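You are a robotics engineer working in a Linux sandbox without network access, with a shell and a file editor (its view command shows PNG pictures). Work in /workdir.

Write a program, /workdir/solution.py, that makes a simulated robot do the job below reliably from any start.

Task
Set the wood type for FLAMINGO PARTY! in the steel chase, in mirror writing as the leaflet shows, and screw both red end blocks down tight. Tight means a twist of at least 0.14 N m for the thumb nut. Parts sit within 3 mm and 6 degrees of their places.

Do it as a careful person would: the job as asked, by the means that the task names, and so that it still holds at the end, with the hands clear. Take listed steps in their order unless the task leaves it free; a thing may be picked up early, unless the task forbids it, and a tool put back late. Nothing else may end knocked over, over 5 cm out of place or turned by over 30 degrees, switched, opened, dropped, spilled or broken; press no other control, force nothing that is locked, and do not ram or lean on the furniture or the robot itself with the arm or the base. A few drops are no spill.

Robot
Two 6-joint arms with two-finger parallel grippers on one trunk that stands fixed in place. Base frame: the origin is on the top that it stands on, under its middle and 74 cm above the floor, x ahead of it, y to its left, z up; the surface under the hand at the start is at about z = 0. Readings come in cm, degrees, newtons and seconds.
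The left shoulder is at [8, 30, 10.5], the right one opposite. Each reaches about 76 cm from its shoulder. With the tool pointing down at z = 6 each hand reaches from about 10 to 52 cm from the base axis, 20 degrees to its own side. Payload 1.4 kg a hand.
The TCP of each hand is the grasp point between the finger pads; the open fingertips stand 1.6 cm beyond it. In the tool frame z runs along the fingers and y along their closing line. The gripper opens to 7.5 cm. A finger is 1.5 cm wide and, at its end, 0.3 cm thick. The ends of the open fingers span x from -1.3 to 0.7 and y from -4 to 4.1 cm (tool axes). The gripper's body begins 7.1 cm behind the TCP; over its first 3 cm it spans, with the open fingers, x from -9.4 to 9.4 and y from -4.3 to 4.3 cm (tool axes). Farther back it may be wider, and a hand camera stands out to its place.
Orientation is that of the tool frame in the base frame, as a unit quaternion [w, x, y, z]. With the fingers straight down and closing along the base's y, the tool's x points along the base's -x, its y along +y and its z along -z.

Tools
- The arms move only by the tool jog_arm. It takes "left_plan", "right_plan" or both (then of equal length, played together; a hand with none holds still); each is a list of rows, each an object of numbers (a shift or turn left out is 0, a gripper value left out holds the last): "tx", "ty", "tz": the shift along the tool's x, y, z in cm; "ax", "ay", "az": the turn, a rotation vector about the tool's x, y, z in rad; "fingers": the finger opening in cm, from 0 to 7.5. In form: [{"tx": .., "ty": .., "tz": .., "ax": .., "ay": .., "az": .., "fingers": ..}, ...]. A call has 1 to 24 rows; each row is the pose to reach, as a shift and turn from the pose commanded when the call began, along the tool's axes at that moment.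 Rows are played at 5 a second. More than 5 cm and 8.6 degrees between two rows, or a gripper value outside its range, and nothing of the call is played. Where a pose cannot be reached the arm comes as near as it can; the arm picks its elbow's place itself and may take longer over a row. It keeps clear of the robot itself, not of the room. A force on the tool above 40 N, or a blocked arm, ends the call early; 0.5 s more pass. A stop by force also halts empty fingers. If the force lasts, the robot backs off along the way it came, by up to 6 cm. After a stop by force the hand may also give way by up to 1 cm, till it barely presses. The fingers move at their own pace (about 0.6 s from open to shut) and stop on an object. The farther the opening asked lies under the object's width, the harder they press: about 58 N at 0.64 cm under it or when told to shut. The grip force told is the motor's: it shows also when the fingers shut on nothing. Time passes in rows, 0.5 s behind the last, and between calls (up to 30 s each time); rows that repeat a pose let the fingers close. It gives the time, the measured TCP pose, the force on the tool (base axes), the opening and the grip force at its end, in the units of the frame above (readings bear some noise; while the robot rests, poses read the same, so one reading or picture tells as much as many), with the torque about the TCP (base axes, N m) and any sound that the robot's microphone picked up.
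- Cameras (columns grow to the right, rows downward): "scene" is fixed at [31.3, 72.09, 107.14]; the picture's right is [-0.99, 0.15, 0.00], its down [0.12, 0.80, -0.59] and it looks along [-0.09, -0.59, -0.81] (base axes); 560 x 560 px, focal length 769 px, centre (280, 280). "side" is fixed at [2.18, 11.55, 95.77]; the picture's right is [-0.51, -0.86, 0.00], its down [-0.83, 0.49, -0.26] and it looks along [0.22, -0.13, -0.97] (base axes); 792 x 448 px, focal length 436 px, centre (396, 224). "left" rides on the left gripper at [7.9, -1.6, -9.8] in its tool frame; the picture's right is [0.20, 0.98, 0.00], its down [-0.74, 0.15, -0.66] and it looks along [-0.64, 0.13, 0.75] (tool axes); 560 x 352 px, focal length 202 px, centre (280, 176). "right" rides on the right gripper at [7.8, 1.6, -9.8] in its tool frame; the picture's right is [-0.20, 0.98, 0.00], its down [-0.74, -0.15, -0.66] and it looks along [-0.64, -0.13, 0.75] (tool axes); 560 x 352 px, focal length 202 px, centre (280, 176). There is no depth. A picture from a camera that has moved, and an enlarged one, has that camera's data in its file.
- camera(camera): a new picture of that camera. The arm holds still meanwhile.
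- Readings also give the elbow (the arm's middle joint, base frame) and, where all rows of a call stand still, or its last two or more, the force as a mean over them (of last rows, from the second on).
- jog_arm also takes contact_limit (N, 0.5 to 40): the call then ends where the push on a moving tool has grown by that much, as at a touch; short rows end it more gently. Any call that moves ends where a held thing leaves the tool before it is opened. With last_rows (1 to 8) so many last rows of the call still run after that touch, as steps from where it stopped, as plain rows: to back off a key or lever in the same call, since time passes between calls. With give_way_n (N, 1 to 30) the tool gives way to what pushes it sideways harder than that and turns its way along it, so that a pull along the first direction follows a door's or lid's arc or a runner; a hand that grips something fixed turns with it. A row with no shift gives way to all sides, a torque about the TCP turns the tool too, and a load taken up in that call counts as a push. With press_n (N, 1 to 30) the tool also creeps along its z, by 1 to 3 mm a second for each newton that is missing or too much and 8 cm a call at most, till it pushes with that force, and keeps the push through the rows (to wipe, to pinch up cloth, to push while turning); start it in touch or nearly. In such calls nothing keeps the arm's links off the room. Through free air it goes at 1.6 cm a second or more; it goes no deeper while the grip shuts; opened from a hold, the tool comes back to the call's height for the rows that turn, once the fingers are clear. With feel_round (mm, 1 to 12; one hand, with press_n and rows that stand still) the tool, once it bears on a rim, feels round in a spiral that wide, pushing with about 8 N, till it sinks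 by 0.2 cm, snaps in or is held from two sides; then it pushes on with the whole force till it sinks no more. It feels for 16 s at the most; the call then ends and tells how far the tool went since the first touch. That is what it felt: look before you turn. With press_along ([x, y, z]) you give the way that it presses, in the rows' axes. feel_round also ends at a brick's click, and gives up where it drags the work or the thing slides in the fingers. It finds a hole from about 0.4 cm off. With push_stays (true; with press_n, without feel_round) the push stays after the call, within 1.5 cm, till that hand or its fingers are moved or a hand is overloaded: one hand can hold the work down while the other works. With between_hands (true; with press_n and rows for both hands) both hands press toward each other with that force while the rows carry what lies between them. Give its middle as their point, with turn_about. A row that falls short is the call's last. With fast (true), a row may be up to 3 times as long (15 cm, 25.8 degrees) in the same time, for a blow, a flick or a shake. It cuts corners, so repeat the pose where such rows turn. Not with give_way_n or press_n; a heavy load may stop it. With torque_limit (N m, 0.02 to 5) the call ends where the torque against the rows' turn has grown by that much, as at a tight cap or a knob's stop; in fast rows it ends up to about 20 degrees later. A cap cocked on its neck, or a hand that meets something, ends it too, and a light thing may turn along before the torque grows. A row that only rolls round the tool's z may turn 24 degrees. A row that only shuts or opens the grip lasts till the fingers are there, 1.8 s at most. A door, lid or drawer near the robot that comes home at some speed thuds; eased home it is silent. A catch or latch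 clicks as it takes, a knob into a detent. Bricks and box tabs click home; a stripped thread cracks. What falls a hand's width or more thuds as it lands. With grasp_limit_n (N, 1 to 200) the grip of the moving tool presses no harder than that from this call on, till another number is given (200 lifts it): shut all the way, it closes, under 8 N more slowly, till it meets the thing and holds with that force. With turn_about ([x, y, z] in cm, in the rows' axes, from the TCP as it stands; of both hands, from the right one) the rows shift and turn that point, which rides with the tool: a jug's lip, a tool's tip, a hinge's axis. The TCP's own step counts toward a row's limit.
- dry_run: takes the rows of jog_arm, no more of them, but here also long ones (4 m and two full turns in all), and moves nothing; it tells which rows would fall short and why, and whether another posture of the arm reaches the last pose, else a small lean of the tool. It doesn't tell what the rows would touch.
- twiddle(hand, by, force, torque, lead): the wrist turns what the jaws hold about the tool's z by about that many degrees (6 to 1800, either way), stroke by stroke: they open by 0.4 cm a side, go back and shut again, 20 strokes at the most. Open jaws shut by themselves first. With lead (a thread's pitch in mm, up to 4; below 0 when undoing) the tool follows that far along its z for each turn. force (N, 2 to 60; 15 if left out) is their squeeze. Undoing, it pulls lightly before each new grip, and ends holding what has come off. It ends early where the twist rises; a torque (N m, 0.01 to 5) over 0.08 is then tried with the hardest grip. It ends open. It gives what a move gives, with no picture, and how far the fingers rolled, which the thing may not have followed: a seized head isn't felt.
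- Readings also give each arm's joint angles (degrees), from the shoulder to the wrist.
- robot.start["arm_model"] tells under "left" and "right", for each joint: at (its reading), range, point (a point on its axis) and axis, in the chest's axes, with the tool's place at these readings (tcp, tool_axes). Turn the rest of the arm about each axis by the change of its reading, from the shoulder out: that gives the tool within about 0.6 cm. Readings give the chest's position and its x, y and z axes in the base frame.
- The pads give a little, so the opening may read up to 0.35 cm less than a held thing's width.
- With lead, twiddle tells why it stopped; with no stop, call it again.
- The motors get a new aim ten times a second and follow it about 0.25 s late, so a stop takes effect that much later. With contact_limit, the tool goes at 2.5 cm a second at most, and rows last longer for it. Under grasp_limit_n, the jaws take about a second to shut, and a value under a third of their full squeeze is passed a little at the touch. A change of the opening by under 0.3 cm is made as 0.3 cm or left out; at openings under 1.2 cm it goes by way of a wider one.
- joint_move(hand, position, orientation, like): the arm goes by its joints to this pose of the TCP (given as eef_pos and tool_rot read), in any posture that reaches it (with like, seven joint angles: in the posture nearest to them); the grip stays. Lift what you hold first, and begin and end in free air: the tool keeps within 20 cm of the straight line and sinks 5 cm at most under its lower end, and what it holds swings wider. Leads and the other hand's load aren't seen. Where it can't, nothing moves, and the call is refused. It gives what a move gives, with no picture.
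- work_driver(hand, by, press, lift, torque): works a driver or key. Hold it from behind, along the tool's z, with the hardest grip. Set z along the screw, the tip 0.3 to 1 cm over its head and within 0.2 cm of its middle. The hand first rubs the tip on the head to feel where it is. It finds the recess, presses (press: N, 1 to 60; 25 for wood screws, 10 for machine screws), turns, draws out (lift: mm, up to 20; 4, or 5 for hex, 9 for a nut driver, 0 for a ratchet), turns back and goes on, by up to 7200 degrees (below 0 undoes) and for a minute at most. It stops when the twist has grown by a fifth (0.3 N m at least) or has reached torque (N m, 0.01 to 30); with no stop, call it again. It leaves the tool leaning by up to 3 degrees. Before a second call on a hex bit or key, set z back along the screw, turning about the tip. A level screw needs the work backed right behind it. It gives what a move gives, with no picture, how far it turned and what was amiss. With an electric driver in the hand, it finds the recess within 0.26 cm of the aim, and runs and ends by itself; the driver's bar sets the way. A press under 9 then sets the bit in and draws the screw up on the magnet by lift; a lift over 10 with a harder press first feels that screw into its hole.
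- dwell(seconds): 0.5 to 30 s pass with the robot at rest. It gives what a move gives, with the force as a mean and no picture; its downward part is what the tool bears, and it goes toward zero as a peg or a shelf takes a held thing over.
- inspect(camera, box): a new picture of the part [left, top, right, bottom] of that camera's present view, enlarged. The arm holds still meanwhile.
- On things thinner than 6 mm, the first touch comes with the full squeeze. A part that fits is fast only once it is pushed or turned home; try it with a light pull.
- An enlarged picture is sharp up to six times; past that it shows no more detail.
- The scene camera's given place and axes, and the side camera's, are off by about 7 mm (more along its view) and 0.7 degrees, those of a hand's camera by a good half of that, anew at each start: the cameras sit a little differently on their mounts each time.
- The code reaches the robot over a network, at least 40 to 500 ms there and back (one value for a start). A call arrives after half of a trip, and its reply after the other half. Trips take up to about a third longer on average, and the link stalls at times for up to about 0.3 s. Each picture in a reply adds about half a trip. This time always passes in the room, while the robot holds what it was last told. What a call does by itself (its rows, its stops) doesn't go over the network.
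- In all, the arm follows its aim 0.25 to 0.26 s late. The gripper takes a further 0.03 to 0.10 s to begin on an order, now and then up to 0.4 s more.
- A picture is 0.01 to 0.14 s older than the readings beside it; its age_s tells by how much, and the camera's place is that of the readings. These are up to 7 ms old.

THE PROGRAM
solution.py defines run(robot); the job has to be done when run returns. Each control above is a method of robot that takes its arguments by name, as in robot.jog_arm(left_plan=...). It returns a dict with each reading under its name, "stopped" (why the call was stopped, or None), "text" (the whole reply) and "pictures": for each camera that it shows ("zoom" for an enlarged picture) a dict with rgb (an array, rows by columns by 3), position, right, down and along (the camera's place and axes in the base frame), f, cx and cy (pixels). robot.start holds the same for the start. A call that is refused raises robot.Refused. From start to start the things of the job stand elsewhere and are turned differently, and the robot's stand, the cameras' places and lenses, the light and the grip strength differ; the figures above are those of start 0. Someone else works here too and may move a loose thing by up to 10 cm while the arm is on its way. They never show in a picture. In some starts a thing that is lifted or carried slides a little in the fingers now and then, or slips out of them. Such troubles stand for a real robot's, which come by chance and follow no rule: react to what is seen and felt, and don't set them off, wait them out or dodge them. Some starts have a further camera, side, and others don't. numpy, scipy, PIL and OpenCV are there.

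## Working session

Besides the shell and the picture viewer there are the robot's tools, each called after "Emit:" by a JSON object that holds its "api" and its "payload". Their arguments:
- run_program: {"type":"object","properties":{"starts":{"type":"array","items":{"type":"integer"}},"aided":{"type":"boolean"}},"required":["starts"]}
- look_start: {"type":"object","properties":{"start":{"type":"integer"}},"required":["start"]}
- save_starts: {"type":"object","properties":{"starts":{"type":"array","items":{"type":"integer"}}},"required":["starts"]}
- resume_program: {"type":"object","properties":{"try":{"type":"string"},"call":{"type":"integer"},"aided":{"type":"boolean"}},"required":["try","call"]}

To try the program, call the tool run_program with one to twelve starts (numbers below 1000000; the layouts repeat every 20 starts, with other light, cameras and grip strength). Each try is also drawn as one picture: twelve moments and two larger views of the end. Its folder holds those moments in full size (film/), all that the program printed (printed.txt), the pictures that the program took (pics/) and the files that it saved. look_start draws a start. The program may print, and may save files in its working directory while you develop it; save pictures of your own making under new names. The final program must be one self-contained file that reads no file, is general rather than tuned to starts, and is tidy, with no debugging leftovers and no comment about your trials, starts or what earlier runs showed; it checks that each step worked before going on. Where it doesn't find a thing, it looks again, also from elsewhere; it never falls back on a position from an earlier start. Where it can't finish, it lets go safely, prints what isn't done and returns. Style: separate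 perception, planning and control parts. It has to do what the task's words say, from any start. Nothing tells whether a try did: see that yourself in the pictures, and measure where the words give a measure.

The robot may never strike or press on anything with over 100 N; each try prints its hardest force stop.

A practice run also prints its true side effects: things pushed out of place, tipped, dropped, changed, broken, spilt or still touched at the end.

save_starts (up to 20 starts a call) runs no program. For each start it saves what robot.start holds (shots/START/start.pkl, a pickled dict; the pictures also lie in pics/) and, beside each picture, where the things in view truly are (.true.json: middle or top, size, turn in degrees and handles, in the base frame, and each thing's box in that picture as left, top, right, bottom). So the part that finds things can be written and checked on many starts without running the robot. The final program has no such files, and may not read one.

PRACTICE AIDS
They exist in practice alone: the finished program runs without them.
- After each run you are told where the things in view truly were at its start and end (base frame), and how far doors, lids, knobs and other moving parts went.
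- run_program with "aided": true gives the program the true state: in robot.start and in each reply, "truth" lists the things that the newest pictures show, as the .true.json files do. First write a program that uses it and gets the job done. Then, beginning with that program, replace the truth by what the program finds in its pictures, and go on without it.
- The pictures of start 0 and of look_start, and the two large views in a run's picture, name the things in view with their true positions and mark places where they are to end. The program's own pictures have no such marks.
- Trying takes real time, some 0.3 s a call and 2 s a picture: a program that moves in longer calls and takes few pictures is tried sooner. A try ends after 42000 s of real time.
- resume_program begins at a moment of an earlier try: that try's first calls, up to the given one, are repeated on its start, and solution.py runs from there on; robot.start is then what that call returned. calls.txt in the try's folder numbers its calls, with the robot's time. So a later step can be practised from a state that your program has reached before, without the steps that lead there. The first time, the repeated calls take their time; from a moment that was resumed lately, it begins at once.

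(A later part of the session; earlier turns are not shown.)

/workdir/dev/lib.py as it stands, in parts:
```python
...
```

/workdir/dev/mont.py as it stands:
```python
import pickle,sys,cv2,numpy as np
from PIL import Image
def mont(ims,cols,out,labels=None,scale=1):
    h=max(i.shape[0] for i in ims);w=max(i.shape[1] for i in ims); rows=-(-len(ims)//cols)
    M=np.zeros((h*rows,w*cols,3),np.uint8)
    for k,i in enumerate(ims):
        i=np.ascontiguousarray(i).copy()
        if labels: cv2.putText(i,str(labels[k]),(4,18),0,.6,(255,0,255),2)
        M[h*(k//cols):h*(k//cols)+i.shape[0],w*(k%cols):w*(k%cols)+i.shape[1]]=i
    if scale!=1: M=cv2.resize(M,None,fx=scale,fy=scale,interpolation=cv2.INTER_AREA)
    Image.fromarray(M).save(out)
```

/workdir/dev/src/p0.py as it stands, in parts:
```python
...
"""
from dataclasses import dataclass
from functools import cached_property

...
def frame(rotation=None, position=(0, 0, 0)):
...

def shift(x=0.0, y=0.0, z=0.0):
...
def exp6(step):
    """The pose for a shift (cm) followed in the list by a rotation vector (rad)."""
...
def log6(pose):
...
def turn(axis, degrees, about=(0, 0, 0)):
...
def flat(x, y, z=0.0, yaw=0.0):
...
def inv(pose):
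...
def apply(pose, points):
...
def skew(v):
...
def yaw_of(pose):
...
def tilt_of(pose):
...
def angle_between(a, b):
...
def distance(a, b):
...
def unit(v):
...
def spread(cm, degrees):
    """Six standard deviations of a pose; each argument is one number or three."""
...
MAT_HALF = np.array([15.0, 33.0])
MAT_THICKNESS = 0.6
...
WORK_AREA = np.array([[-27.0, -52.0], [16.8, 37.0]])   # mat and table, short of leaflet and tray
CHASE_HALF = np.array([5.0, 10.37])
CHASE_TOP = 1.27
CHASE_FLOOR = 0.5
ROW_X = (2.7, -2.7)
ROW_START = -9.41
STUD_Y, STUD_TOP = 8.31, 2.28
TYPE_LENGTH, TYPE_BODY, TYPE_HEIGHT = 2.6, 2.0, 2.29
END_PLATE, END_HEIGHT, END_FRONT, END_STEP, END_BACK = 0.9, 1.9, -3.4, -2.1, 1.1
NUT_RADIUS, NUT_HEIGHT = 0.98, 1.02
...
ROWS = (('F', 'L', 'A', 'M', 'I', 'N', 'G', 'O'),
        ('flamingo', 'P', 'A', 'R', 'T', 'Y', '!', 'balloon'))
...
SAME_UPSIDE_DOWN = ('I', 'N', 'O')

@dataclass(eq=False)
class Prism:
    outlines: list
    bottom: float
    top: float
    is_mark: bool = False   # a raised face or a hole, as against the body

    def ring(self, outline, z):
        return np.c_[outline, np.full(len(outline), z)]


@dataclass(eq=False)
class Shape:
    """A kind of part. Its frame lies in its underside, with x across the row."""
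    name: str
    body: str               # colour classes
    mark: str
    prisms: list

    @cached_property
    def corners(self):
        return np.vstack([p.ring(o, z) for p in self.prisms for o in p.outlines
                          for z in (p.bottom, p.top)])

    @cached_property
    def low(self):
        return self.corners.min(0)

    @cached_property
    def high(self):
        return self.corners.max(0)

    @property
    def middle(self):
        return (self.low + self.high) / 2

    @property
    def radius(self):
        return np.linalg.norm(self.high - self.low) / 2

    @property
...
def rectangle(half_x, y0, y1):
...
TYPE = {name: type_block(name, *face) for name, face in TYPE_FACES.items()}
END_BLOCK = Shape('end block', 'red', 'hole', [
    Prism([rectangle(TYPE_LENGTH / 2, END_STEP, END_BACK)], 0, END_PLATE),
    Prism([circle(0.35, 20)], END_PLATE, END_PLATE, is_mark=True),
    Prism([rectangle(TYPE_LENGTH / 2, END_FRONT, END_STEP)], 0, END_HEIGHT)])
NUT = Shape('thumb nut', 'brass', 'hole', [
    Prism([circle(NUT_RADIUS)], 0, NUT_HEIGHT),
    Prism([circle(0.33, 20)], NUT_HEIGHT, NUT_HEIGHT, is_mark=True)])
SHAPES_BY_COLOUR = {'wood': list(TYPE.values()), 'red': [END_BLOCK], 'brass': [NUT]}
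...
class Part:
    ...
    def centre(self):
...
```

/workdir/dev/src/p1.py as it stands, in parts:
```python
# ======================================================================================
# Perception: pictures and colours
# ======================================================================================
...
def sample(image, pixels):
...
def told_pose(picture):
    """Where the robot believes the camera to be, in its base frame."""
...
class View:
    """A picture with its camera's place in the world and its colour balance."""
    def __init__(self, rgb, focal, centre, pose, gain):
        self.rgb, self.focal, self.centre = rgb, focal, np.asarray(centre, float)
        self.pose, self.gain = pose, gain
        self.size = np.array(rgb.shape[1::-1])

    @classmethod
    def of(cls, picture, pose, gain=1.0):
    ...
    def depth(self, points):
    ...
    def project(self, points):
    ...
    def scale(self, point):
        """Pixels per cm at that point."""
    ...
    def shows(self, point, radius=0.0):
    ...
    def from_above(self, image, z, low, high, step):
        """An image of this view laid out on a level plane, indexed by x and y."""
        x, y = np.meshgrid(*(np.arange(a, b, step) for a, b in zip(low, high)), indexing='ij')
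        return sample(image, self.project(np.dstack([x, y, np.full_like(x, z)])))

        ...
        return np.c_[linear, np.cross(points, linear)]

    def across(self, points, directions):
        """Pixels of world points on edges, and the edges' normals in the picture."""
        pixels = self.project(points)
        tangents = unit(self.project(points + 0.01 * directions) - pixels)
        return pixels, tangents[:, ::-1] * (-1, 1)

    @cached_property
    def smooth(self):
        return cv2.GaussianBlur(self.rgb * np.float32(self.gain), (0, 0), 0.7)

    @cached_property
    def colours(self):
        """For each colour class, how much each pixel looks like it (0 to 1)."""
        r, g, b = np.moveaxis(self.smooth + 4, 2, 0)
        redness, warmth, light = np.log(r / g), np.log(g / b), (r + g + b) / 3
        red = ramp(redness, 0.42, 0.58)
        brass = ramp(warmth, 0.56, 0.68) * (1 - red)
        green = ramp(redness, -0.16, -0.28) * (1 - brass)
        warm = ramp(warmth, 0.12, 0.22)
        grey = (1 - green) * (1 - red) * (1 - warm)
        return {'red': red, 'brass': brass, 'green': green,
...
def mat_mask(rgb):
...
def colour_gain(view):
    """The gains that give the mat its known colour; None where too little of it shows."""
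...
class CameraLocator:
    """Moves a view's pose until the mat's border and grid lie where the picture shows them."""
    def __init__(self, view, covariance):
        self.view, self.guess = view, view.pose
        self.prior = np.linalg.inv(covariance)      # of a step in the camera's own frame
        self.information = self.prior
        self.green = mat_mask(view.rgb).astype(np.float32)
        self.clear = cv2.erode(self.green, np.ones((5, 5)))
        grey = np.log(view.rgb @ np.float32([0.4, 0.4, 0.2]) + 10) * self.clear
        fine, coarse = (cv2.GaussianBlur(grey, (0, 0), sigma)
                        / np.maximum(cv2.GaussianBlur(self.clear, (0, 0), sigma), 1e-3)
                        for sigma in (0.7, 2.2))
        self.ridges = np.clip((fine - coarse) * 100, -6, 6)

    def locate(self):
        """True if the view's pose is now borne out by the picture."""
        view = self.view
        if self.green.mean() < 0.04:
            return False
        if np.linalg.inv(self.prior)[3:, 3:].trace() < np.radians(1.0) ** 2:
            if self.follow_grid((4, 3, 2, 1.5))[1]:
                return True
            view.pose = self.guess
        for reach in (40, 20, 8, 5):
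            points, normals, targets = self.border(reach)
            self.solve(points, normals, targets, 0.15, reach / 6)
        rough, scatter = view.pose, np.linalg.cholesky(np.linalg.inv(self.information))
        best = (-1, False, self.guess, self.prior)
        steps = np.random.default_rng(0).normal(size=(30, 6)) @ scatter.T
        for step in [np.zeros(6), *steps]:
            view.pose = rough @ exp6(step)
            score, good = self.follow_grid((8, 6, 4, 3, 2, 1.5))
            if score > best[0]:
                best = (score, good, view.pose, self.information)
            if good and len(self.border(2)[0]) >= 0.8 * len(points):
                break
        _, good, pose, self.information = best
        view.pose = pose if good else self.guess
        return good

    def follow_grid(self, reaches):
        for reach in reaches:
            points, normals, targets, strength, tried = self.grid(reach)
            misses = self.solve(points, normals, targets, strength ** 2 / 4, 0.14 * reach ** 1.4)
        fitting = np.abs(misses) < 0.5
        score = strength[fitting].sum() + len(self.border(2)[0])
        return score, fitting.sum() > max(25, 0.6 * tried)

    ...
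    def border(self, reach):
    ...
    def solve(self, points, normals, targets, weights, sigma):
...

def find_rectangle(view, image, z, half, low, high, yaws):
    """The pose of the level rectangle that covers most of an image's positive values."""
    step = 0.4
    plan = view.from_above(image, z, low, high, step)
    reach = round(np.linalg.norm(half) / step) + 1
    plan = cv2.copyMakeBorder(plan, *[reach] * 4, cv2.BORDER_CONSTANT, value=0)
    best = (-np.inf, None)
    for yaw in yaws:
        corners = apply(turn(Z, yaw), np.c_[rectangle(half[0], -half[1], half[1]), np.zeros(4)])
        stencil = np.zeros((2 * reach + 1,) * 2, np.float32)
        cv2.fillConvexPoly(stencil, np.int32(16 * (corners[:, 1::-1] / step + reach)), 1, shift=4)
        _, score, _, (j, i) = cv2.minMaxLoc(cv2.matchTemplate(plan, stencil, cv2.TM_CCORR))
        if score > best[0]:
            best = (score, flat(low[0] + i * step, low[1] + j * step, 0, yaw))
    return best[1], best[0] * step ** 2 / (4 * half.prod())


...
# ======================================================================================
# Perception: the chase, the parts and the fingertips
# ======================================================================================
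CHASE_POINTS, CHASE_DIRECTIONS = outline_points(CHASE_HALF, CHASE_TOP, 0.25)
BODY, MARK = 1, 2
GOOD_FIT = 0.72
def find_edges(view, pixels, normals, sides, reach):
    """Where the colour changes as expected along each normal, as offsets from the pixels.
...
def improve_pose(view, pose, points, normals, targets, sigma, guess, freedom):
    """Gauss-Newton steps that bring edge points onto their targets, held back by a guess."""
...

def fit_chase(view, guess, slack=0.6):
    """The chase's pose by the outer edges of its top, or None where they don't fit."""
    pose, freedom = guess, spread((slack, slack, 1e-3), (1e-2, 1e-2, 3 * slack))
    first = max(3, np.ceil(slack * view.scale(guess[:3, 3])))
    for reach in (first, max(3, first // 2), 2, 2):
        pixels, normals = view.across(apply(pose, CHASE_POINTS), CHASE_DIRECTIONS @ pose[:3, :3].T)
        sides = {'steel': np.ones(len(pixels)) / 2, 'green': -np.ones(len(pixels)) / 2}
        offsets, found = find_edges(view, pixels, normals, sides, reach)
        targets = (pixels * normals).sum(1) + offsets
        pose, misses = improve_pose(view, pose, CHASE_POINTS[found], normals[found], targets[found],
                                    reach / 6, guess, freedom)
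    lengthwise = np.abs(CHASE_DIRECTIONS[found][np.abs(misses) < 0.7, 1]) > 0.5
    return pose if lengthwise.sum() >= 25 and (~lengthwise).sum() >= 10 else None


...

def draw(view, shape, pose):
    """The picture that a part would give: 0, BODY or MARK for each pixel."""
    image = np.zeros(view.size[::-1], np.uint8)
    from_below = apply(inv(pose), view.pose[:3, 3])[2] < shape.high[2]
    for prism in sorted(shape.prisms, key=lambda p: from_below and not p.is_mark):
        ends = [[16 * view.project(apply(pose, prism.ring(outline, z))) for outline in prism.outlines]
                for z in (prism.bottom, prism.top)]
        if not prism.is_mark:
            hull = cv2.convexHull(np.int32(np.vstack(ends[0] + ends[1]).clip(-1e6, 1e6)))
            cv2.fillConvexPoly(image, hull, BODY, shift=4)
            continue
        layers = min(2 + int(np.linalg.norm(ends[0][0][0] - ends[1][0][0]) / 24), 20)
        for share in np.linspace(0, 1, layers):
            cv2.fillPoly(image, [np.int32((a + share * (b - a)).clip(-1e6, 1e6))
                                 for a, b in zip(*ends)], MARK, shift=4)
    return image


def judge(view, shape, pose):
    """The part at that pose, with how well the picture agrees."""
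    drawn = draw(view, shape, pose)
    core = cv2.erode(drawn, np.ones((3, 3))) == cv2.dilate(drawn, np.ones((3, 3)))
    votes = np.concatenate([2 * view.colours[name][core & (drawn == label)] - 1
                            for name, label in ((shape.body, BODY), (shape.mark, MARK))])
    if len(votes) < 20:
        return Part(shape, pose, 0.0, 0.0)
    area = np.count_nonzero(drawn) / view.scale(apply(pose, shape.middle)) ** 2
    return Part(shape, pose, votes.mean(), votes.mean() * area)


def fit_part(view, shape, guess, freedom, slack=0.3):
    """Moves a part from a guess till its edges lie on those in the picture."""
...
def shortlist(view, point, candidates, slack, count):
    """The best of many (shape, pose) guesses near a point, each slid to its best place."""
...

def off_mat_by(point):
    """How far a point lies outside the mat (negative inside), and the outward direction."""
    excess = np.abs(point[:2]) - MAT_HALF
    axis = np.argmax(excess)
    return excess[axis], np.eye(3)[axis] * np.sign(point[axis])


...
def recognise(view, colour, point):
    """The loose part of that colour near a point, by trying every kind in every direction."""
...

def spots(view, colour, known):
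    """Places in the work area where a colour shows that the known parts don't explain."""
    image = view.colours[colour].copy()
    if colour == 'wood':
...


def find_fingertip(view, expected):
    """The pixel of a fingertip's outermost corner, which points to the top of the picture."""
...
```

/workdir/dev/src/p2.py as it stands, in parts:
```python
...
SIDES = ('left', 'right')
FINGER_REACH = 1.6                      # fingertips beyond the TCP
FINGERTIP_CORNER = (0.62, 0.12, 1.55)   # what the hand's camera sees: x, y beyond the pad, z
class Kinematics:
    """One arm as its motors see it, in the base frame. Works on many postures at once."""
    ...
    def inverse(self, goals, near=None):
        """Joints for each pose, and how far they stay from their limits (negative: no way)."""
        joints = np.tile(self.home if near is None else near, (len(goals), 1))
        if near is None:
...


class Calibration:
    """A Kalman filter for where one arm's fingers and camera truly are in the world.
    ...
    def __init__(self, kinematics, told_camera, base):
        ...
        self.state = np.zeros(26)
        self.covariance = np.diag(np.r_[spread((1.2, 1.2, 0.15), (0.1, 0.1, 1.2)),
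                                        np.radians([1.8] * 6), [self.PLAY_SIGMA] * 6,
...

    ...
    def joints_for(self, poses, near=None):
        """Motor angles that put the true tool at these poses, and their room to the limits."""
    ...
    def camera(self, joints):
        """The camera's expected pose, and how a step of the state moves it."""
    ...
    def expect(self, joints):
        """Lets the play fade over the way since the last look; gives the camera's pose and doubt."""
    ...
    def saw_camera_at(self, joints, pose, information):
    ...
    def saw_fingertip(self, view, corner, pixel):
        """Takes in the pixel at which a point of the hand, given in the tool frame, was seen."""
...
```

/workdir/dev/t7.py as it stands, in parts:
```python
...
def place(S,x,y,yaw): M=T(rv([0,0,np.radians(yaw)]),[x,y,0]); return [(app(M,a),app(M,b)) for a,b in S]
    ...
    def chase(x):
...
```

View /workdir/pics/m1.png

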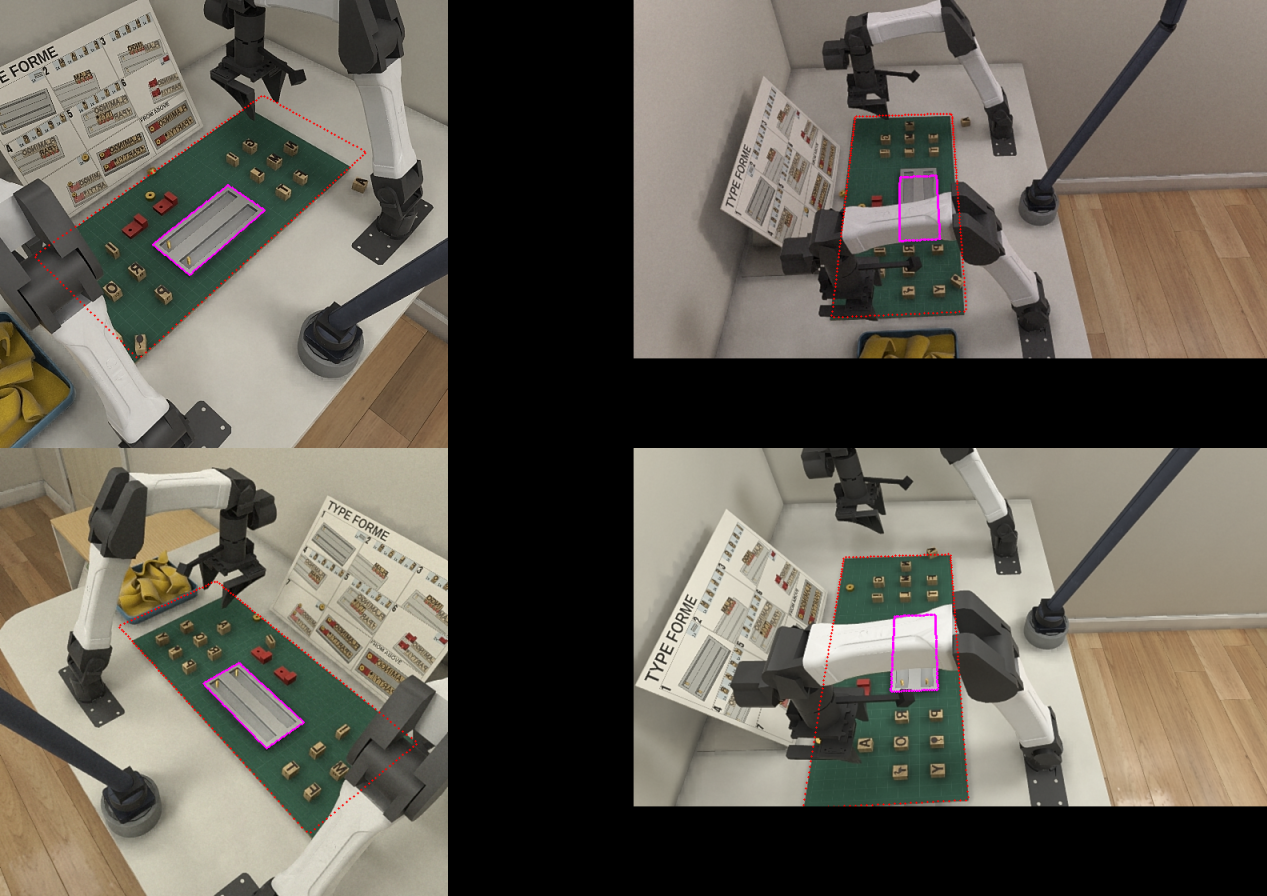

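```bash
cd /workdir/dev/src; python - <<'E'
s=open('p1.py').read()
# --- locator: corner requirement
a=s.index("    def locate(self):"); b=s.index("    def follow_grid(self")
s=s[:a]+'''    def locate(self):
        """True if the view's pose is now borne out by the picture."""
        view = self.view
        if self.green.mean() < 0.04:
            return False
        if self.doubt < 0.45:
            if self.follow_grid((4, 3, 2, 1.5))[1]:
                return True
            view.pose = self.guess
        for reach in (40, 20, 8, 5):
            points, normals, targets = self.border(reach)
            self.solve(points, normals, targets, 0.15, reach / 6)
        rough, scatter = view.pose, np.linalg.cholesky(np.linalg.inv(self.information))
        best = (-1, False, self.guess, self.prior)
        steps = np.random.default_rng(0).normal(size=(30, 6)) @ scatter.T
        for step in [np.zeros(6), *steps]:
            view.pose = rough @ exp6(step)
            score, good = self.follow_grid((8, 6, 4, 3, 2, 1.5))
            on_border = self.border(2)[0]
            on_ends = np.count_nonzero(np.abs(on_border[:, 1]) == MAT_HALF[1])
            # The grid repeats: unless the guess is close, only a side and an end tell the square.
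            good &= self.doubt < 0.45 or min(on_ends, len(on_border) - on_ends) >= 5
            if score + len(on_border) > best[0]:
                best = (score + len(on_border), good, view.pose, self.information)
            if good and len(on_border) >= 0.8 * len(points):
                break
        _, good, pose, self.information = best
        view.pose = pose if good else self.guess
        return good

'''+s[b:]
s=s.replace('''        score = strength[fitting].sum() + len(self.border(2)[0])
        return score, fitting''','''        return strength[fitting].sum(), fitting''')
s=s.replace('''        self.information = self.prior
        self.green''','''        self.information = self.prior
        ahead = np.c_[np.eye(2, 3), -skew(Z * view.pose[2, 3])[:2]]
        self.doubt = np.sqrt(np.linalg.eigvalsh(ahead @ covariance @ ahead.T).max())   # cm on the mat
        self.green''')
a=s.index("def find_rectangle("); b=s.index("# ======================================================================================\n# Perception: the chase")
s=s[:a]+'''PLAN_STEP = 0.4


def find_rectangle(plan, origin, half, yaws):
    """The pose of the rectangle that covers the highest values of a plan, and their mean."""
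    reach = round(np.linalg.norm(half) / PLAN_STEP) + 1
    plan = cv2.copyMakeBorder(np.float32(plan), *[reach] * 4, cv2.BORDER_CONSTANT, value=0)
    best = (-np.inf, None)
    for yaw in yaws:
        corners = apply(turn(Z, yaw), np.c_[rectangle(half[0], -half[1], half[1]), np.zeros(4)])
        stencil = np.zeros((2 * reach + 1,) * 2, np.float32)
        cv2.fillConvexPoly(stencil, np.int32(16 * (corners[:, 1::-1] / PLAN_STEP + reach)), 1, shift=4)
        _, score, _, cell = cv2.minMaxLoc(cv2.matchTemplate(plan, stencil, cv2.TM_CCORR))
        if score > best[0]:
            best = (score, flat(*(origin + PLAN_STEP * np.array(cell[::-1])), 0, yaw))
    return best[1], best[0] * PLAN_STEP ** 2 / (4 * half.prod())


def find_mat(pictures):
    """The mat's rough pose in the base frame, or None. What one camera misses, another sees."""
    low, high = np.array([0, -70]), np.array([70, 70])
    plans = []
    for picture in pictures:
        view = View.of(picture, told_pose(picture))
        plans.append(view.from_above(np.float32(mat_mask(view.rgb)), MAT_THICKNESS, low, high, PLAN_STEP))
    plan = np.minimum(sum(plans), 1) + 0.5 * sum(plans)
    rough, cover = find_rectangle(plan, low, MAT_HALF, range(-20, 21))
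    return shift(z=MAT_THICKNESS) @ rough if cover > 0.4 else None


'''+s[b:]
s=s.replace('''        return sample(image, self.project(np.dstack([x, y, np.full_like(x, z)])))''','''        points = np.dstack([x, y, np.full_like(x, z)])
        return sample(image, self.project(points).clip(-9, 9999)) * (self.depth(points) > 3)''')
a=s.index("def fit_chase("); b=s.index("def draw(")
s=s[:a]+'''def fit_chase(view, guess, slack=0.5, need_end=False):
    """The chase's pose by the outer edges of its top, or None where they don't fit."""
    pose, freedom = guess, spread((slack, slack / 2, 1e-3), (1e-2, 1e-2, 3 * slack))
    first = np.ceil(slack * view.focal / view.pose[2, 3] + 1)
    for reach in (first, max(3, first // 2), 2, 2):
        pixels, normals = view.across(apply(pose, CHASE_POINTS), CHASE_DIRECTIONS @ pose[:3, :3].T)
        sides = {'steel': np.full(len(pixels), 0.3), 'green': np.full(len(pixels), -0.3)}
        offsets, found = find_edges(view, pixels, normals, sides, reach)
        targets = (pixels * normals).sum(1) + offsets
        pose, misses = improve_pose(view, pose, CHASE_POINTS[found], normals[found], targets[found],
                                    reach / 6, guess, freedom)
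    on_side = np.abs(CHASE_DIRECTIONS[found][np.abs(misses) < 0.7, 1]) > 0.5
    return pose if on_side.sum() >= 25 and (~on_side).sum() >= 20 * need_end else None


def find_chase(view):
    """Looks for the chase all over the mat; both of its ends have to be in the picture."""
    steel = view.colours['steel'] - view.colours['green']
    plan = view.from_above(steel, CHASE_TOP, -MAT_HALF, MAT_HALF, PLAN_STEP)
    rough, cover = find_rectangle(plan, -MAT_HALF, CHASE_HALF, range(-40, 41, 2))
    return fit_chase(view, rough, 1.0, need_end=True) if cover > 0.4 else None


'''+s[b:]
# --- judge
s=s.replace('''    votes = np.concatenate([2 * view.colours[name][core & (drawn == label)] - 1
                            for name, label in ((shape.body, BODY), (shape.mark, MARK))])
    if len(votes) < 20:
        return Part(shape, pose, 0.0, 0.0)
    area = np.count_nonzero(drawn) / view.scale(apply(pose, shape.middle)) ** 2
    return Part(shape, pose, votes.mean(), votes.mean() * area)''','''    body, mark = (2 * view.colours[name][core & (drawn == label)] - 1
                  for name, label in ((shape.body, BODY), (shape.mark, MARK)))
    if len(body) < 20:
        return Part(shape, pose, 0.0, 0.0)
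    agreement = np.r_[body, mark].mean()
    area = np.count_nonzero(drawn) / view.scale(apply(pose, shape.middle)) ** 2
    quality = min(agreement, mark.mean() + 0.5) if len(mark) else agreement
    return Part(shape, pose, quality, agreement * area)''')
a=s.index("def off_mat_by("); b=s.index("def spots(")
s=s[:a]+'''def recognise(view, bench, colour, point):
    """The loose part of that colour near a point, by trying every kind in every direction."""
    excess = np.abs(point[:2]) - MAT_HALF
    outward = np.eye(3)[np.argmax(excess)] * np.sign(point)
    candidates = []
    for shape in SHAPES_BY_COLOUR[colour]:
        for tilt in (0, 20) if -0.8 < excess.max() < 2 else (0,):
            for yaw in range(0, 1 if shape is NUT else 360, 15):
                attitude = turn(np.cross(Z, outward), tilt) @ turn(Z, yaw)
                candidates.append((shape, bench.rest(shape, point, attitude)[0]))
    return best_of(fit_loose(view, bench, *entry) for entry in shortlist(view, point, candidates, 1.2, 6))


def fit_loose(view, bench, shape, pose):
    """Fits a loose part, given that it rests on something."""
    return fit_part(view, shape, *bench.rest(shape, apply(pose, shape.middle), frame(pose[:3, :3])))


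def best_of(parts):
    return max(parts, key=lambda part: part.evidence * abs(part.quality))


def is_gone(view, part):
    """True where the picture shows mostly bare mat or table in a part's place."""
    covered = draw(view, part.shape, part.pose) > 0
    return (view.colours['green'] + view.colours['steel'])[covered].mean() > 0.4


'''+s[b:]
open('p1.py','w').write(s)

s=open('p0.py').read()
s=s.replace("from dataclasses import dataclass\n","from dataclasses import dataclass, field\n")
s+='''@dataclass
class Bench:
    """What is known to lie where."""
    chase: np.ndarray = None
    loose: list = field(default_factory=list)
    seated: list = field(default_factory=list)    # (shape, pose in the chase's frame)

    def seated_parts(self):
        return [Part(shape, self.chase @ pose) for shape, pose in self.seated]

    def parts(self):
        return self.loose + self.seated_parts()

    def wanted(self, shape):
        """How many parts of this kind are still outside the chase."""
        stock = 2 if shape in (END_BLOCK, NUT) else sum(row.count(shape.name) for row in ROWS)
        return stock - sum(kind is shape for kind, _ in self.seated)

    def of_kind(self, shape):
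        return [part for part in self.loose if part.shape is shape]

    def note(self, part):
        """Takes in a part that was seen, in place of what was thought to be there or be it."""
        self.loose = [old for old in self.loose if np.linalg.norm(old.centre - part.centre) > 1.1]
        self.loose.append(part)
        if len(self.of_kind(part.shape)) > self.wanted(part.shape):
            self.loose.remove(self.of_kind(part.shape)[0])

    def forget(self, part):
        self.loose = [other for other in self.loose if other is not part]

    def floor(self, points):
        """The height of table, mat or chase under each point."""
        heights = np.where((np.abs(points[..., :2]) > MAT_HALF).any(-1), -MAT_THICKNESS, 0.0)
        if self.chase is None:
            return heights
        local = np.abs(apply(inv(self.chase), points))
        in_row = (np.abs(local[..., 0] - ROW_X[0]) < 1.45) & (local[..., 1] < -ROW_START + 0.1)
        on_chase = (local[..., :2] < CHASE_HALF).all(-1)
        return np.where(on_chase, np.where(in_row, CHASE_FLOOR, CHASE_TOP), heights)

    def rest(self, shape, point, attitude):
        """The pose of a part that rests at a point, and how far the truth may differ from it."""
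        centred = shift(point[0], point[1]) @ attitude @ shift(*-shape.middle)
        corners = apply(centred, shape.corners)
        floors = self.floor(corners)
        lifts = floors - corners[:, 2]
        upward = np.abs(attitude[2, :3]) > 0.7
        level = np.abs(attitude[2, :3]).max() > 0.9999
        firm = level and (np.ptp(floors) == 0 or np.median(floors) == floors.max() == 0)
        sink, tilt = (0.02, 0.3) if firm else (0.25, 10)
        return shift(z=lifts.max()) @ centred, spread(np.where(upward, sink, 1), np.where(upward, 20, tilt))


'''
open('p0.py','w').write(s)
s=open('p2.py').read()
s=s.replace("spread((1.2, 1.2, 0.15), (0.1, 0.1, 1.2))","spread((1.5, 1.5, 0.15), (0.1, 0.1, 1.5))")
open('p2.py','w').write(s)
E
cd ..; cat > t16.py <<'E'
from lib import *
for s in range(20):
    st=pickle.load(open(f'../shots/{s}/start.pkl','rb')); t=time.time(); out=[]
    tr=[x for x in json.load(open(f'../shots/{s}/pics/000_scene.true.json'))['things'] if 'chase' in x['name']][0]
    for use in (('scene','left','right'),tuple(st['pictures'])):
        mat=find_mat([st['pictures'][c] for c in use])
        out.append(f"{(mat@flat(-5,.19))[:2,3]-tr['centre'][:2]} {yaw_of(mat)-tr['yaw']-90:.1f}")
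    for sd in SIDES:
        K=Kinematics(st,sd); p=st['pictures'][sd]; C=Calibration(K,told_pose(p),inv(mat))
        pose,cov=C.expect(K.home); v=View.of(p,pose); L=CameraLocator(v,cov); ok=L.locate()
        d=log6(inv(pose)@v.pose); m=ok and C.saw_camera_at(K.home,v.pose,L.information)
        out.append(f'{sd[0]} {ok} {m} {np.linalg.norm(d[:3]):.1f} {np.degrees(np.linalg.norm(d[3:])):.1f}')
    print(s,*out,round(time.time()-t,1))
E
python t16.py
```

```text
0 [0.4  1.09] 0.0 [0.   1.09] 0.0 l True True 1.5 1.9 r True True 1.2 1.5 0.8
1 [ 0.2  -0.11] 0.0 [ 0.2  -0.51] 0.0 l True True 1.0 5.9 r True True 1.1 3.7 0.8
2 [1.2  0.69] 0.0 [0.4 0.6] 1.0 l True True 1.5 1.3 r True True 0.9 5.3 0.7
3 [-0.6   0.29] 0.0 [-0.2  0.2] 1.0 l True True 0.7 1.9 r True True 0.8 3.1 0.7
4 [-0.6  -0.61] 0.0 [-0.2   0.19] 0.0 l True True 0.4 2.0 r True True 0.8 1.9 0.7
5 [ 0.2  -0.71] 0.0 [ 0.2  -0.71] 0.0 l True True 1.3 0.7 r True True 0.7 2.4 0.8
6 [ 0.6  -1.11] 0.0 [ 0.2 -0.8] 1.0 l True True 1.3 5.9 r True True 1.3 5.4 0.8
7 [ 0.3  -0.71] 0.0 [-0.9  -1.11] 0.0 l True True 1.2 1.7 r True True 1.3 4.4 1.0
8 [ 0.6  -2.31] 0.0 [ 0.2 -2. ] 1.0 l True True 2.3 2.5 r True True 2.5 2.6 0.8
9 [ 0.2  -1.11] 0.0 [ 0.2  -0.71] 0.0 l True True 0.3 4.3 r True True 0.6 1.7 0.8
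10 [ 0.2 -0.6] 0.0 [ 0.6 -0.6] 0.0 l True True 0.6 2.3 r True True 1.0 2.0 0.9
11 [ 0.52 -0.45] 0.0 [ 0.52 -0.45] 0.0 l True True 1.5 1.3 r True True 0.8 3.1 0.8
12 [-0.2   0.18] 0.0 [-0.19 -0.14] -1.0 l True True 1.0 3.5 r True True 1.1 6.8 0.8
13 [ 0.8  -1.71] 0.0 [ 0.8  -1.71] 0.0 l True True 2.1 1.8 r True True 1.5 3.1 0.5
14 [ 0.2  -0.31] 0.0 [ 0.2  -0.31] 0.0 l True True 0.2 3.4 r True True 0.9 5.4 0.5
15 [-0.4  -0.11] 0.0 [-0.4  -0.11] 0.0 l True True 1.2 2.9 r True True 1.6 2.4 0.6
16 [-1.8  -0.71] 0.0 [-1.  -0.8] 1.0 l True True 3.0 6.9 r True True 1.0 2.9 0.5
17 [ 1.4  -0.31] 0.0 [ 1.   -0.31] 0.0 l True True 1.0 1.7 r True True 1.4 5.0 0.6
18 [0.2  0.09] 0.0 [0.2  0.49] 0.0 l True True 0.7 0.6 r True True 1.2 4.5 0.7
19 [0.5  0.22] 1.0 [0.5 0.3] 0.0 l True True 0.5 5.0 r True True 1.5 3.3 0.6
```

```bash
cd /workdir/dev/src; cat > p3.py <<'E'
# ======================================================================================
# Planning: grasps, stopovers and viewpoints
# ======================================================================================

CARRY_HEIGHT = 3.5      # underside of a carried part: above set type and studs
ENTRY_TILT = 8          # a block enters its row with one edge first
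ENTRY_GAP = 0.55        # and this far from its neighbour
FINGERS_DOWN = frame(np.diag([-1.0, 1.0, -1.0]))
HAND_POINTS = np.array([(x, y, z) for xs, ys, zs in (((-4.5, 4.5), (-6, 6), (-7.1,)),      # body
                                                     ((6, 9.8), (-3.5, 3.5), (-8, -12)),   # camera
                                                     ((-13,), (-4, 4), (-15, -24)))        # wrist
                        for x in xs for y in ys for z in zs])


def finger_points(opening):
    """Points on both fingers' ends. A finger widens upwards on the side away from the camera."""
    return np.array([(x, sign * (opening / 2 + thickness), FINGER_REACH - up)
                     for up in np.arange(0, 2.9, 0.2)
                     for x in np.linspace(-0.6 - up, 0.65, 3 + round(2 * up))
                     for thickness in (0, 0.3 + 0.3 * up) for sign in (-1, 1)])


SHUT_ON_TYPE = finger_points(TYPE_LENGTH)


def reaching(point, heading, lean=0.0):
    """The tool's pose with its fingertips at a point, swung away from its camera by lean."""
    return flat(*point, heading) @ FINGERS_DOWN @ turn(Y, -lean) @ shift(z=-FINGER_REACH)


def overhang(shape, hold):
    """How far the fingers stand out past a held block's leading face, where a neighbour would be."""
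    fingers = apply(inv(hold), SHUT_ON_TYPE)
    return shape.low[1] - fingers[fingers[:, 2] < TYPE_BODY + 0.1, 1].min(initial=9)


def holds(shape):
    """Ways to hold an upright part: its pose in the tool, the span gripped and a cost."""
    if shape is NUT:
        return [(inv(reaching((0, 0, 0.35 + 0.009 * lean), heading, lean)), 2 * NUT_RADIUS, lean / 10)
                for heading in range(-180, 180, 20) for lean in (0, 15, 30, 42)]
    found = []
    middle, height = ((END_FRONT + END_STEP) / 2, 1.05) if shape is END_BLOCK else (0, 1.2)
    for lean in (-25, -12, 0, 10, 20, 30, 40):
        tips = np.array([0, middle, height + 0.005 * abs(lean)])
        for heading, best_lean in ((-90, 20), (90, 5)):
            excess = overhang(shape, inv(reaching(tips, heading, lean))) + 0.15
            if excess < shape.width / 2 + 0.1:
                found.append((inv(reaching(tips + Y * max(excess, 0), heading, lean)), TYPE_LENGTH,
                              abs(lean - best_lean) / 15))
        if shape is not END_BLOCK:
            found += [(inv(reaching(tips, heading, lean)), shape.width, 2 + abs(lean) / 15)
                      for heading in (0, 180)]
    return found


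def lifted(tool, shape, hold):
    """The tool's pose straight above this one, with a held part high enough to be carried."""
    return shift(z=CARRY_HEIGHT - apply(tool @ hold, shape.corners)[:, 2].min()) @ tool


def room_clearance(points):
    """How far each point is from the leaflet's stand, the tray and the wall."""
    x, y, z = np.moveaxis(points, -1, 0)
    leaflet = np.maximum(0.82 * (WORK_AREA[1, 0] - x) + 0.57 * (z + MAT_THICKNESS), np.abs(y + 3.5) - 23)
    tray = np.maximum.reduce([WORK_AREA[1, 1] - y, z - 6, np.abs(x) - 15])
    return np.minimum.reduce([leaflet, tray, y + 55])


def part_clearance(points, parts):
    """The least distance from these points to the boxes around those parts."""
    least = 9.0
    for part in parts:
        if np.linalg.norm(part.centre[:2] - points[0, :2]) < 12:
            local = apply(inv(part.pose), points)
            beyond = np.maximum(part.shape.low - local, local - part.shape.high)
            least = min(least, (np.linalg.norm(beyond.clip(0), axis=1) + beyond.max(1).clip(None, 0)).min())
    return least


@dataclass
class Grasp:
    side: str
    hold: np.ndarray        # the part's pose in the tool
    tool: np.ndarray
    hover: np.ndarray
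    span: float
    opening: float
    cost: float
    direct: bool            # whether the part can go into its seat like this


class Planner:
    """Chooses hands and poses from what is known of the bench. It moves nothing."""

    def __init__(self, bench, models):
        self.bench, self.models = bench, models

    def feasible(self, side, tools):
        """For each tool pose, whether that arm gets there clear of its limits and the room."""
        tools = np.asarray(tools)
        poses = tools.reshape(-1, 4, 4)
        hand = np.einsum('nij,pj->npi', poses[:, :3, :3], HAND_POINTS) + poses[:, None, :3, 3]
        clear = (room_clearance(hand).min(1) > 0.5) & (hand[..., 2].min(1) > 3)
        return (clear & (self.models[side].joints_for(poses)[1] > 2.5)).reshape(tools.shape[:-2])

    def seats(self, shape, seat):
        """The poses in the world that count as this seat."""
        yaws = range(-180, 180, 20) if shape is NUT else (0, 180) if shape.name in SAME_UPSIDE_DOWN else (0,)
        return [self.bench.chase @ seat @ turn(Z, yaw) for yaw in yaws]

    def suits(self, shape, hold, seat, goal):
        """Whether a part held like this can go to that goal without the fingers in the way."""
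        hold = hold @ inv(goal) @ self.bench.chase @ seat
        tool = inv(hold)
        if shape is NUT:
            return tilt_of(tool @ FINGERS_DOWN) < 4 and np.hypot(*tool[:2, 3]) < 0.3 and hold[2, 3] > 1.65
        lowest = apply(tool, SHUT_ON_TYPE)[:, 2].min()
        return (abs(tool[0, 1]) > 0.99 and overhang(shape, hold) < 0.1
                and CHASE_TOP - CHASE_FLOOR - 0.05 < lowest < shape.high[2] - 0.45)

    def goals(self, side, shape, all_holds, seat):
        """For each hold, the poses of the part at which that hand could seat it."""
        found = [[] for _ in all_holds]
        trials = [(i, goal) for i, hold in enumerate(all_holds) for goal in self.seats(shape, seat)
                  if self.suits(shape, hold, seat, goal)]
        ways = []
        for i, goal in trials:
            tool = goal @ inv(all_holds[i])
            if shape is NUT:
                middle = [turn(Z, angle, goal[:3, 3]) @ tool for angle in (-30, 30)]
            else:
                middle = [shift(z=1.2) @ turn(self.bench.chase[:3, 1], -ENTRY_TILT, goal[:3, 3]) @ tool]
            ways.append([lifted(tool, shape, all_holds[i]), *middle, tool])
        for (i, goal), works in zip(trials, self.feasible(side, ways).all(1) if ways else []):
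            if works:
                found[i].append(goal)
        return found

    def finger_room(self, tool, opening, part):
        fingers = apply(tool, finger_points(opening))
        others = [other for other in self.bench.parts() if other is not part]
        above_floor = (fingers[:, 2] - self.bench.floor(fingers)).min()
        return min(part_clearance(fingers, others), room_clearance(fingers).min(),
                   9 if above_floor > 0.1 else above_floor - 0.1)

    def grasps(self, part, seat, busy_side=None):
        """All feasible grasps of a loose part, the best first."""
        shape, found = part.shape, []
        options = holds(shape)
        tools = [part.pose @ inv(hold) for hold, _, _ in options]
        ways = [(tool, lifted(tool, shape, hold)) for tool, (hold, _, _) in zip(tools, options)]
        for side in SIDES:
            chosen = np.flatnonzero(self.feasible(side, ways).all(1))
            goals = self.goals(side, shape, [options[i][0] for i in chosen], seat)
            for i, reachable in zip(chosen, goals):
                hold, span, cost = options[i]
                room, opening = max((min(self.finger_room(tools[i], span + 2 * gap, part), gap), span + 2 * gap)
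                                    for gap in (0.25, 0.45, 0.7))
                if room < 0.05:
                    continue
                cost += 12 * max(0.45 - room, 0) + 0.5 * (side != busy_side) + 5 * (not reachable)
                cost += self.awkwardness(side, tools[i])
                found.append(Grasp(side, hold, *ways[i], span, opening, cost, bool(reachable)))
        return sorted(found, key=lambda grasp: grasp.cost)

    def awkwardness(self, side, tool):
        """A small cost for a long reach, and for a camera that isn't on the arm's side of the hand."""
        model = self.models[side]
        away = tool[:2, 3] - apply(model.base, model.kinematics.points[0])[:2]
        return np.linalg.norm(away) / 40 + 0.4 * (1 + unit(away) @ unit(tool[:2, 0]))

    def stopovers(self, side, shape, hold, seat, start):
        """Poses on the mat where that hand can leave a held part for a better grasp, best first."""
        target = apply(self.bench.chase, seat[:3, 3])
        places = []
        for x in np.arange(-12, 11, 2.0):
            for y in np.arange(-30, 31, 2.0):
                point = np.array([x, y, 1.0])
                beside_chase = (np.abs(apply(inv(self.bench.chase), point)[:2]) - CHASE_HALF).max()
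                room = min(part_clearance(point[None], self.bench.loose), beside_chase) - shape.radius
                if room > 0.8:
                    way = np.linalg.norm(point[:2] - start[:2]) + 1.5 * np.linalg.norm(point - target)
                    places.append((way + 8 * max(2.2 - room, 0), x, y))
        ranked = sorted((cost + abs(yaw) / 10, x, y, yaw) for cost, x, y in places for yaw in range(-180, 180, 30))
        poses = [flat(x, y, 0, yaw) @ shift(y=-shape.middle[1]) for _, x, y, yaw in ranked]
        tools = [pose @ inv(hold) for pose in poses]
        works = self.feasible(side, [(tool, lifted(tool, shape, hold)) for tool in tools]).all(1)
        poses = [pose for pose, ok in zip(poses, works) if ok]
        for pose in poses[:20] + poses[20::max(1, len(poses) // 25)]:
            if any(grasp.direct for grasp in self.grasps(Part(shape, pose), seat)[:1]):
                yield pose
        yield from poses

    def parking(self, side):
        """A pose beyond the mat's end, out of the other arm's way."""
        model = self.models[side]
        shoulder = apply(model.base, model.kinematics.points[0])
        sign = 1 if side == 'left' else -1
        aside = sign * np.clip(39 - sign * shoulder[1], 0, 20)
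        heading = np.degrees(np.arcsin(aside / 24))
        return reaching((shoulder[0] + np.sqrt(24 ** 2 - aside ** 2), shoulder[1] + aside, 9.5), heading)

    def viewpoints(self, side, point):
        """Tool poses from which that hand's camera sees a point of the bench, the best first."""
        model = self.models[side]
        away = point[:2] - apply(model.base, model.kinematics.points[0])[:2]
        bearing = np.degrees(np.arctan2(away[1], away[0]))
        poses = [flat(*point[:2], 0, bearing + swing)
                 @ reaching(((height + 1.6) * -np.tan(np.radians(lean + 15)) + 3.2, 0, height), 0, lean)
                 for swing in (0, -50, 50, -100, 100) for lean in (0, 15, 30, -15) for height in (10, 7)]
        return [pose for pose, ok in zip(poses, self.feasible(side, poses)) if ok]


E
cat > p4.py <<'E'
# ======================================================================================
# Control: one arm, and its camera
# ======================================================================================

class Interrupted(Exception):
    """A step didn't go as planned; looking again and starting it anew may help."""


class GiveUp(Exception):
    """The job can't be taken any further."""


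class Hand:
    """Moves one arm to poses in the world, and makes up for the friction in its joints."""
    FRICTION_LAG = np.array([0.2, 0.5, 0.4, 0.3, 0.25, 0.25])

    def __init__(self, robot, side, base):
        self.robot, self.side = robot, side
        self.kinematics = Kinematics(robot.start, side)
        self.model = Calibration(self.kinematics, told_pose(robot.start['pictures'][side]), base)
        self.read(robot.start)
        self.aim = self.joints          # the posture last commanded
        self.bias = np.zeros(6)         # what the aim has to lead by, besides friction
        self.parked = False

    def read(self, reply):
        w, x, y, z = reply[f'{self.side}_tool_rot']
        told = frame(Rotation.from_quat([x, y, z, w]).as_matrix(), reply[f'{self.side}_eef_pos'])
        coarse = np.array(reply[f'{self.side}_joint angles'], float)[Kinematics.JOINTS]
        self.joints = self.kinematics.inverse(told[None], coarse)[0][0]
        self.width = reply[f'{self.side}_width']
        self.force = np.array(reply[f'{self.side}_wrist_force'])

    @property
    def pose(self):
        return self.model.tool(self.joints)

    def rows(self, aims, fingers=None):
        steps = [log6(inv(self.kinematics.tool(self.aim)) @ pose)
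                 for pose in self.kinematics.tool(np.asarray(aims))]
        grip = {} if fingers is None else {'fingers': float(np.clip(fingers, 0, 7.5))}
        return [dict(zip(('tx', 'ty', 'tz', 'ax', 'ay', 'az'), map(float, step)), **grip) for step in steps]

    def call(self, aims, fingers=None, **options):
        """One call of the robot. Gives its reply, with 'stopped' set also where it fell short."""
        self.parked = False
        reply = self.robot.jog_arm(**{f'{self.side}_plan': self.rows(aims, fingers)}, **options)
        self.read(reply)
        short = next((key for key in reply if 'out of reach' in key), None)
        reply = {**reply, 'stopped': reply['stopped'] or short}
        self.aim = self.joints if reply['stopped'] else aims[-1]
        return reply

    def play(self, postures, fingers=None):
        """Goes through these postures, each joint's aim leading it by its friction."""
        aims, before = [], self.joints
        last, lead = self.aim, np.clip(self.aim - self.bias - self.joints, -self.FRICTION_LAG, self.FRICTION_LAG)
        for posture in postures:
            moving = np.abs(posture - before) > 0.06
            lead = np.where(moving, self.FRICTION_LAG * np.sign(posture - before), lead)
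            before = np.where(moving, posture, before)
            aim = np.clip(posture + lead + self.bias, *(self.kinematics.limits + (0.5, -0.5)).T)
            a, b = self.kinematics.tool(np.array([last, aim]))
            parts = int(np.ceil(max(distance(a, b) / 4.8, angle_between(a, b) / 8.3, 0.1)))
            aims += list(np.linspace(last, aim, parts + 1)[1:])
            last = aim
        for first in range(0, len(aims), 24):
            reply = self.call(aims[first:first + 24], fingers)
            if reply['stopped']:
                raise Interrupted(f"the {self.side} arm was stopped: {reply['stopped']}")

    def postures(self, legs):
        """Joint angles along straight legs, each given as its end pose and its number of rows."""
        poses, start = [], self.pose
        for end, count in legs:
            step = log6(inv(start) @ end)
            poses += [start @ exp6(step * share) for share in np.arange(1, count + 1) / count]
            start = end
        postures, room = self.model.joints_for(poses, self.joints)
        if room.min() < -3:
            raise Interrupted(f'the {self.side} arm would meet its limits')
        return postures

    def glide(self, *legs, fingers=None):
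        self.play(self.postures(legs), fingers)

    def settle(self, goal, tolerance, tries=4):
        """Corrects the aim in free air till the TCP is that near a pose."""
        for _ in range(tries):
            if distance(self.pose, goal) < tolerance and angle_between(self.pose, goal) < 1.2:
                return True
            lag = self.aim - self.bias - self.joints
            self.bias = self.bias + lag - np.clip(lag, -self.FRICTION_LAG, self.FRICTION_LAG)
            self.glide((goal, 2))
        return distance(self.pose, goal) < tolerance

    def travel(self, goal, fingers=None):
        """Swings over to a pose, nowhere lower than on the straight way."""
        (end,), (room,) = self.model.joints_for([goal])
        if room < 0:
            raise Interrupted(f"the {self.side} arm can't get there")
        count = int(max(distance(self.pose, goal) / 3.8, np.abs(end - self.joints).max() / 7.5)) + 1
        shares = np.r_[np.arange(1, count) / count, 1 - 0.35 / count, 1 - 0.08 / count, 1]
        postures = self.joints + np.outer(shares, end - self.joints)
        poses = self.model.tool(postures)
        poses[:, 2, 3] = np.maximum(poses[:, 2, 3], self.pose[2, 3] + shares * (goal[2, 3] - self.pose[2, 3]))
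        raised, room = self.model.joints_for(poses)
        usable = (room > 0) & (np.abs(raised - postures).max(1) < 30)
        self.play(np.where(usable[:, None], raised, postures), fingers)

    def rise(self, height=6.4):
        """Takes the TCP straight up to that height, or as near to it as the arm allows."""
        pose = self.pose
        lifts = np.arange(0.5, height - pose[2, 3] + 0.25, 0.5)
        if len(lifts):
            room = self.model.joints_for([shift(z=lift) @ pose for lift in lifts], self.joints)[1]
            lift = lifts[room > 0].max(initial=0)
            self.glide((shift(z=min(lift, 0.8)) @ pose, 1), (shift(z=lift) @ pose, 1 + int(lift / 2)))

    def can_reach(self, *poses):
        """Asks the robot, which knows its own body, whether the arm can take these poses."""
        postures, room = self.model.joints_for(poses)
        if room.min() < 0:
            return False
        way = np.linspace(self.joints, postures[0], 7)[1:-1]
        reply = self.robot.dry_run(**{f'{self.side}_plan': self.rows([*way, *postures])})
        return not any('fall short' in key for key in reply)

    def relax(self):
        """Takes the push off whatever the hand touches."""
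        self.call([self.joints + self.bias])

    def grip(self, opening):
        self.call([self.aim, self.aim], opening)


class Eyes:
    """Takes pictures and works out where they were taken from."""

    def __init__(self, robot, hands, base):
        self.robot, self.hands, self.base = robot, hands, base
        self.gains = {}
        self.camera = self.wide = None
        self.closeups = []

    def look(self, camera):
        """A new wide view. A hand's view also teaches that hand where it truly is."""
        picture = self.robot.camera(camera=camera)['pictures'][camera]
        return self.take_in(camera, picture)

    def take_in(self, camera, picture):
        told = told_pose(picture)
        if camera in self.hands:
            hand = self.hands[camera]
            hand.joints = hand.kinematics.inverse([told @ inv(hand.model.rough_mount)], hand.joints)[0][0]
            pose, covariance = hand.model.expect(hand.joints)
        else:
            pose, covariance = self.base @ told, np.diag(spread(1.5, 1.0) ** 2)
        view = View.of(picture, pose)
        gain = colour_gain(view)
        view.gain = self.gains[camera] = self.gains.get(camera, 1.0) if gain is None else gain
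        locator = CameraLocator(view, covariance)
        view.located = locator.locate()
        if view.located and camera in self.hands:
            view.located = hand.model.saw_camera_at(hand.joints, view.pose, locator.information)
            view.pose = hand.model.camera(hand.joints)[0]
        self.camera, self.wide, self.closeups = camera, view, []
        return view

    def closeup(self, point, radius, pixels_per_cm):
        """An enlarged view of a point in the last wide view; one taken before may do."""
        for view in self.closeups:
            if view.shows(point, radius) and view.scale(point) > 0.7 * pixels_per_cm:
                return view
        wide = self.wide
        zoom = np.clip(min(pixels_per_cm, wide.size[1] / 2.2 / radius) / wide.scale(point), 1, 6)
        extent = np.ceil(wide.size / zoom)
        corner = np.round(wide.project(point) - extent / 2).clip(0, wide.size - extent)
        box = [int(value) for value in (*corner, *(corner + extent))]
        picture = self.robot.inspect(camera=self.camera, box=box)['pictures']['zoom']
        self.closeups.append(View.of(picture, wide.pose, wide.gain))
        return self.closeups[-1]

    def check_fingertips(self, hand):
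        """Finds the hand's camera on its mount, by where the last wide view has the fingertips."""
        x, beyond_pad, z = FINGERTIP_CORNER
        seen = 0
        for sign in (-1, 1):
            corner = np.array([x, sign * (hand.width / 2 + beyond_pad), z])
            view = self.closeup(apply(hand.pose, corner), 2.2, 70)
            pixel = find_fingertip(view, view.project(apply(hand.pose, corner)))
            seen += pixel is not None and hand.model.saw_fingertip(view, corner, pixel)
        return seen == 2


E
sed -i 's/        joints = np.tile(self.home if near is None else near, (len(goals), 1))/        goals = np.asarray(goals)\n        joints = np.tile(self.home if near is None else near, (len(goals), 1))/' p2.py
python - <<'E'
s=open('p1.py').read()
s=s.replace("        self.size = np.array(rgb.shape[1::-1])\n","        self.size = np.array(rgb.shape[1::-1])\n        self.located = False    # whether the mat's grid bore the pose out\n")
s=s.replace('''def best_of(parts):''','''def identify(view, bench, part):
    """A second, closer opinion on a known part: its kind, its way round and its exact pose."""
    middle = part.centre
    attitudes = [frame(part.pose[:3, :3]) @ turn(Z, yaw) for yaw in ((0, 180) if part.shape.body == 'wood' else (0,))]
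    candidates = [(shape, bench.rest(shape, middle, attitude)[0])
                  for shape in SHAPES_BY_COLOUR[part.shape.body] for attitude in attitudes]
    found = best_of(fit_loose(view, bench, *entry) for entry in shortlist(view, middle, candidates, 0.9, 3))
    return found if found.quality > GOOD_FIT + 0.1 else best_of([found, recognise(view, bench, part.shape.body, middle)])


def fit_held(view, tool, shape, hold):
    """A part between the fingers. It can only have slid along the pads or swung between them."""
    closing = np.abs(hold[1, :3]) > 0.7
    freedom = spread(np.where(closing, 0.1, 0.3), np.where(closing, 10, 1.5))
    part = fit_part(view, shape, tool @ hold, freedom)
    if part.quality > GOOD_FIT + 0.1:
        return part
    candidates = [(shape, tool @ turn(Y, angle, Z * 1.2) @ hold) for angle in range(-48, 49, 8)]
    loose = spread(np.where(closing, 0.15, 1), np.where(closing, 15, 3))
    return best_of([part] + [fit_part(view, shape, pose, loose)
                             for _, pose in shortlist(view, apply(tool @ hold, shape.middle), candidates, 1.0, 3)])


def fit_seated(view, shape, pose):
    """A part in a row of the chase, whose walls hide its foot."""
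    part = fit_part(view, shape.without_foot, pose, spread((0.3, 0.5, 0.3), 5), 0.45)
    return Part(shape, part.pose, part.quality, part.evidence)


def best_of(parts):''')
open('p1.py','w').write(s)
s=open('p0.py').read()
s=s.replace('''    @cached_property
    def edges(self):''','''    @cached_property
    def without_foot(self):
        sunk = CHASE_TOP - CHASE_FLOOR
        return replace(self, prisms=[replace(p, bottom=max(p.bottom, sunk)) for p in self.prisms])

    @cached_property
    def edges(self):''').replace("import dataclass, field","import dataclass, field, replace")
open('p0.py','w').write(s)
E
cat > p5.py <<'E'
# ======================================================================================
# The job
# ======================================================================================

def seats_in_order():
    """Each part's kind and pose in the chase, in the order of the leaflet's steps."""
    steps = []
    for x, row in zip(ROW_X, ROWS):
        y = ROW_START
        for name in row:
            steps.append((TYPE[name], shift(x, y + TYPE[name].width / 2, CHASE_FLOOR)))
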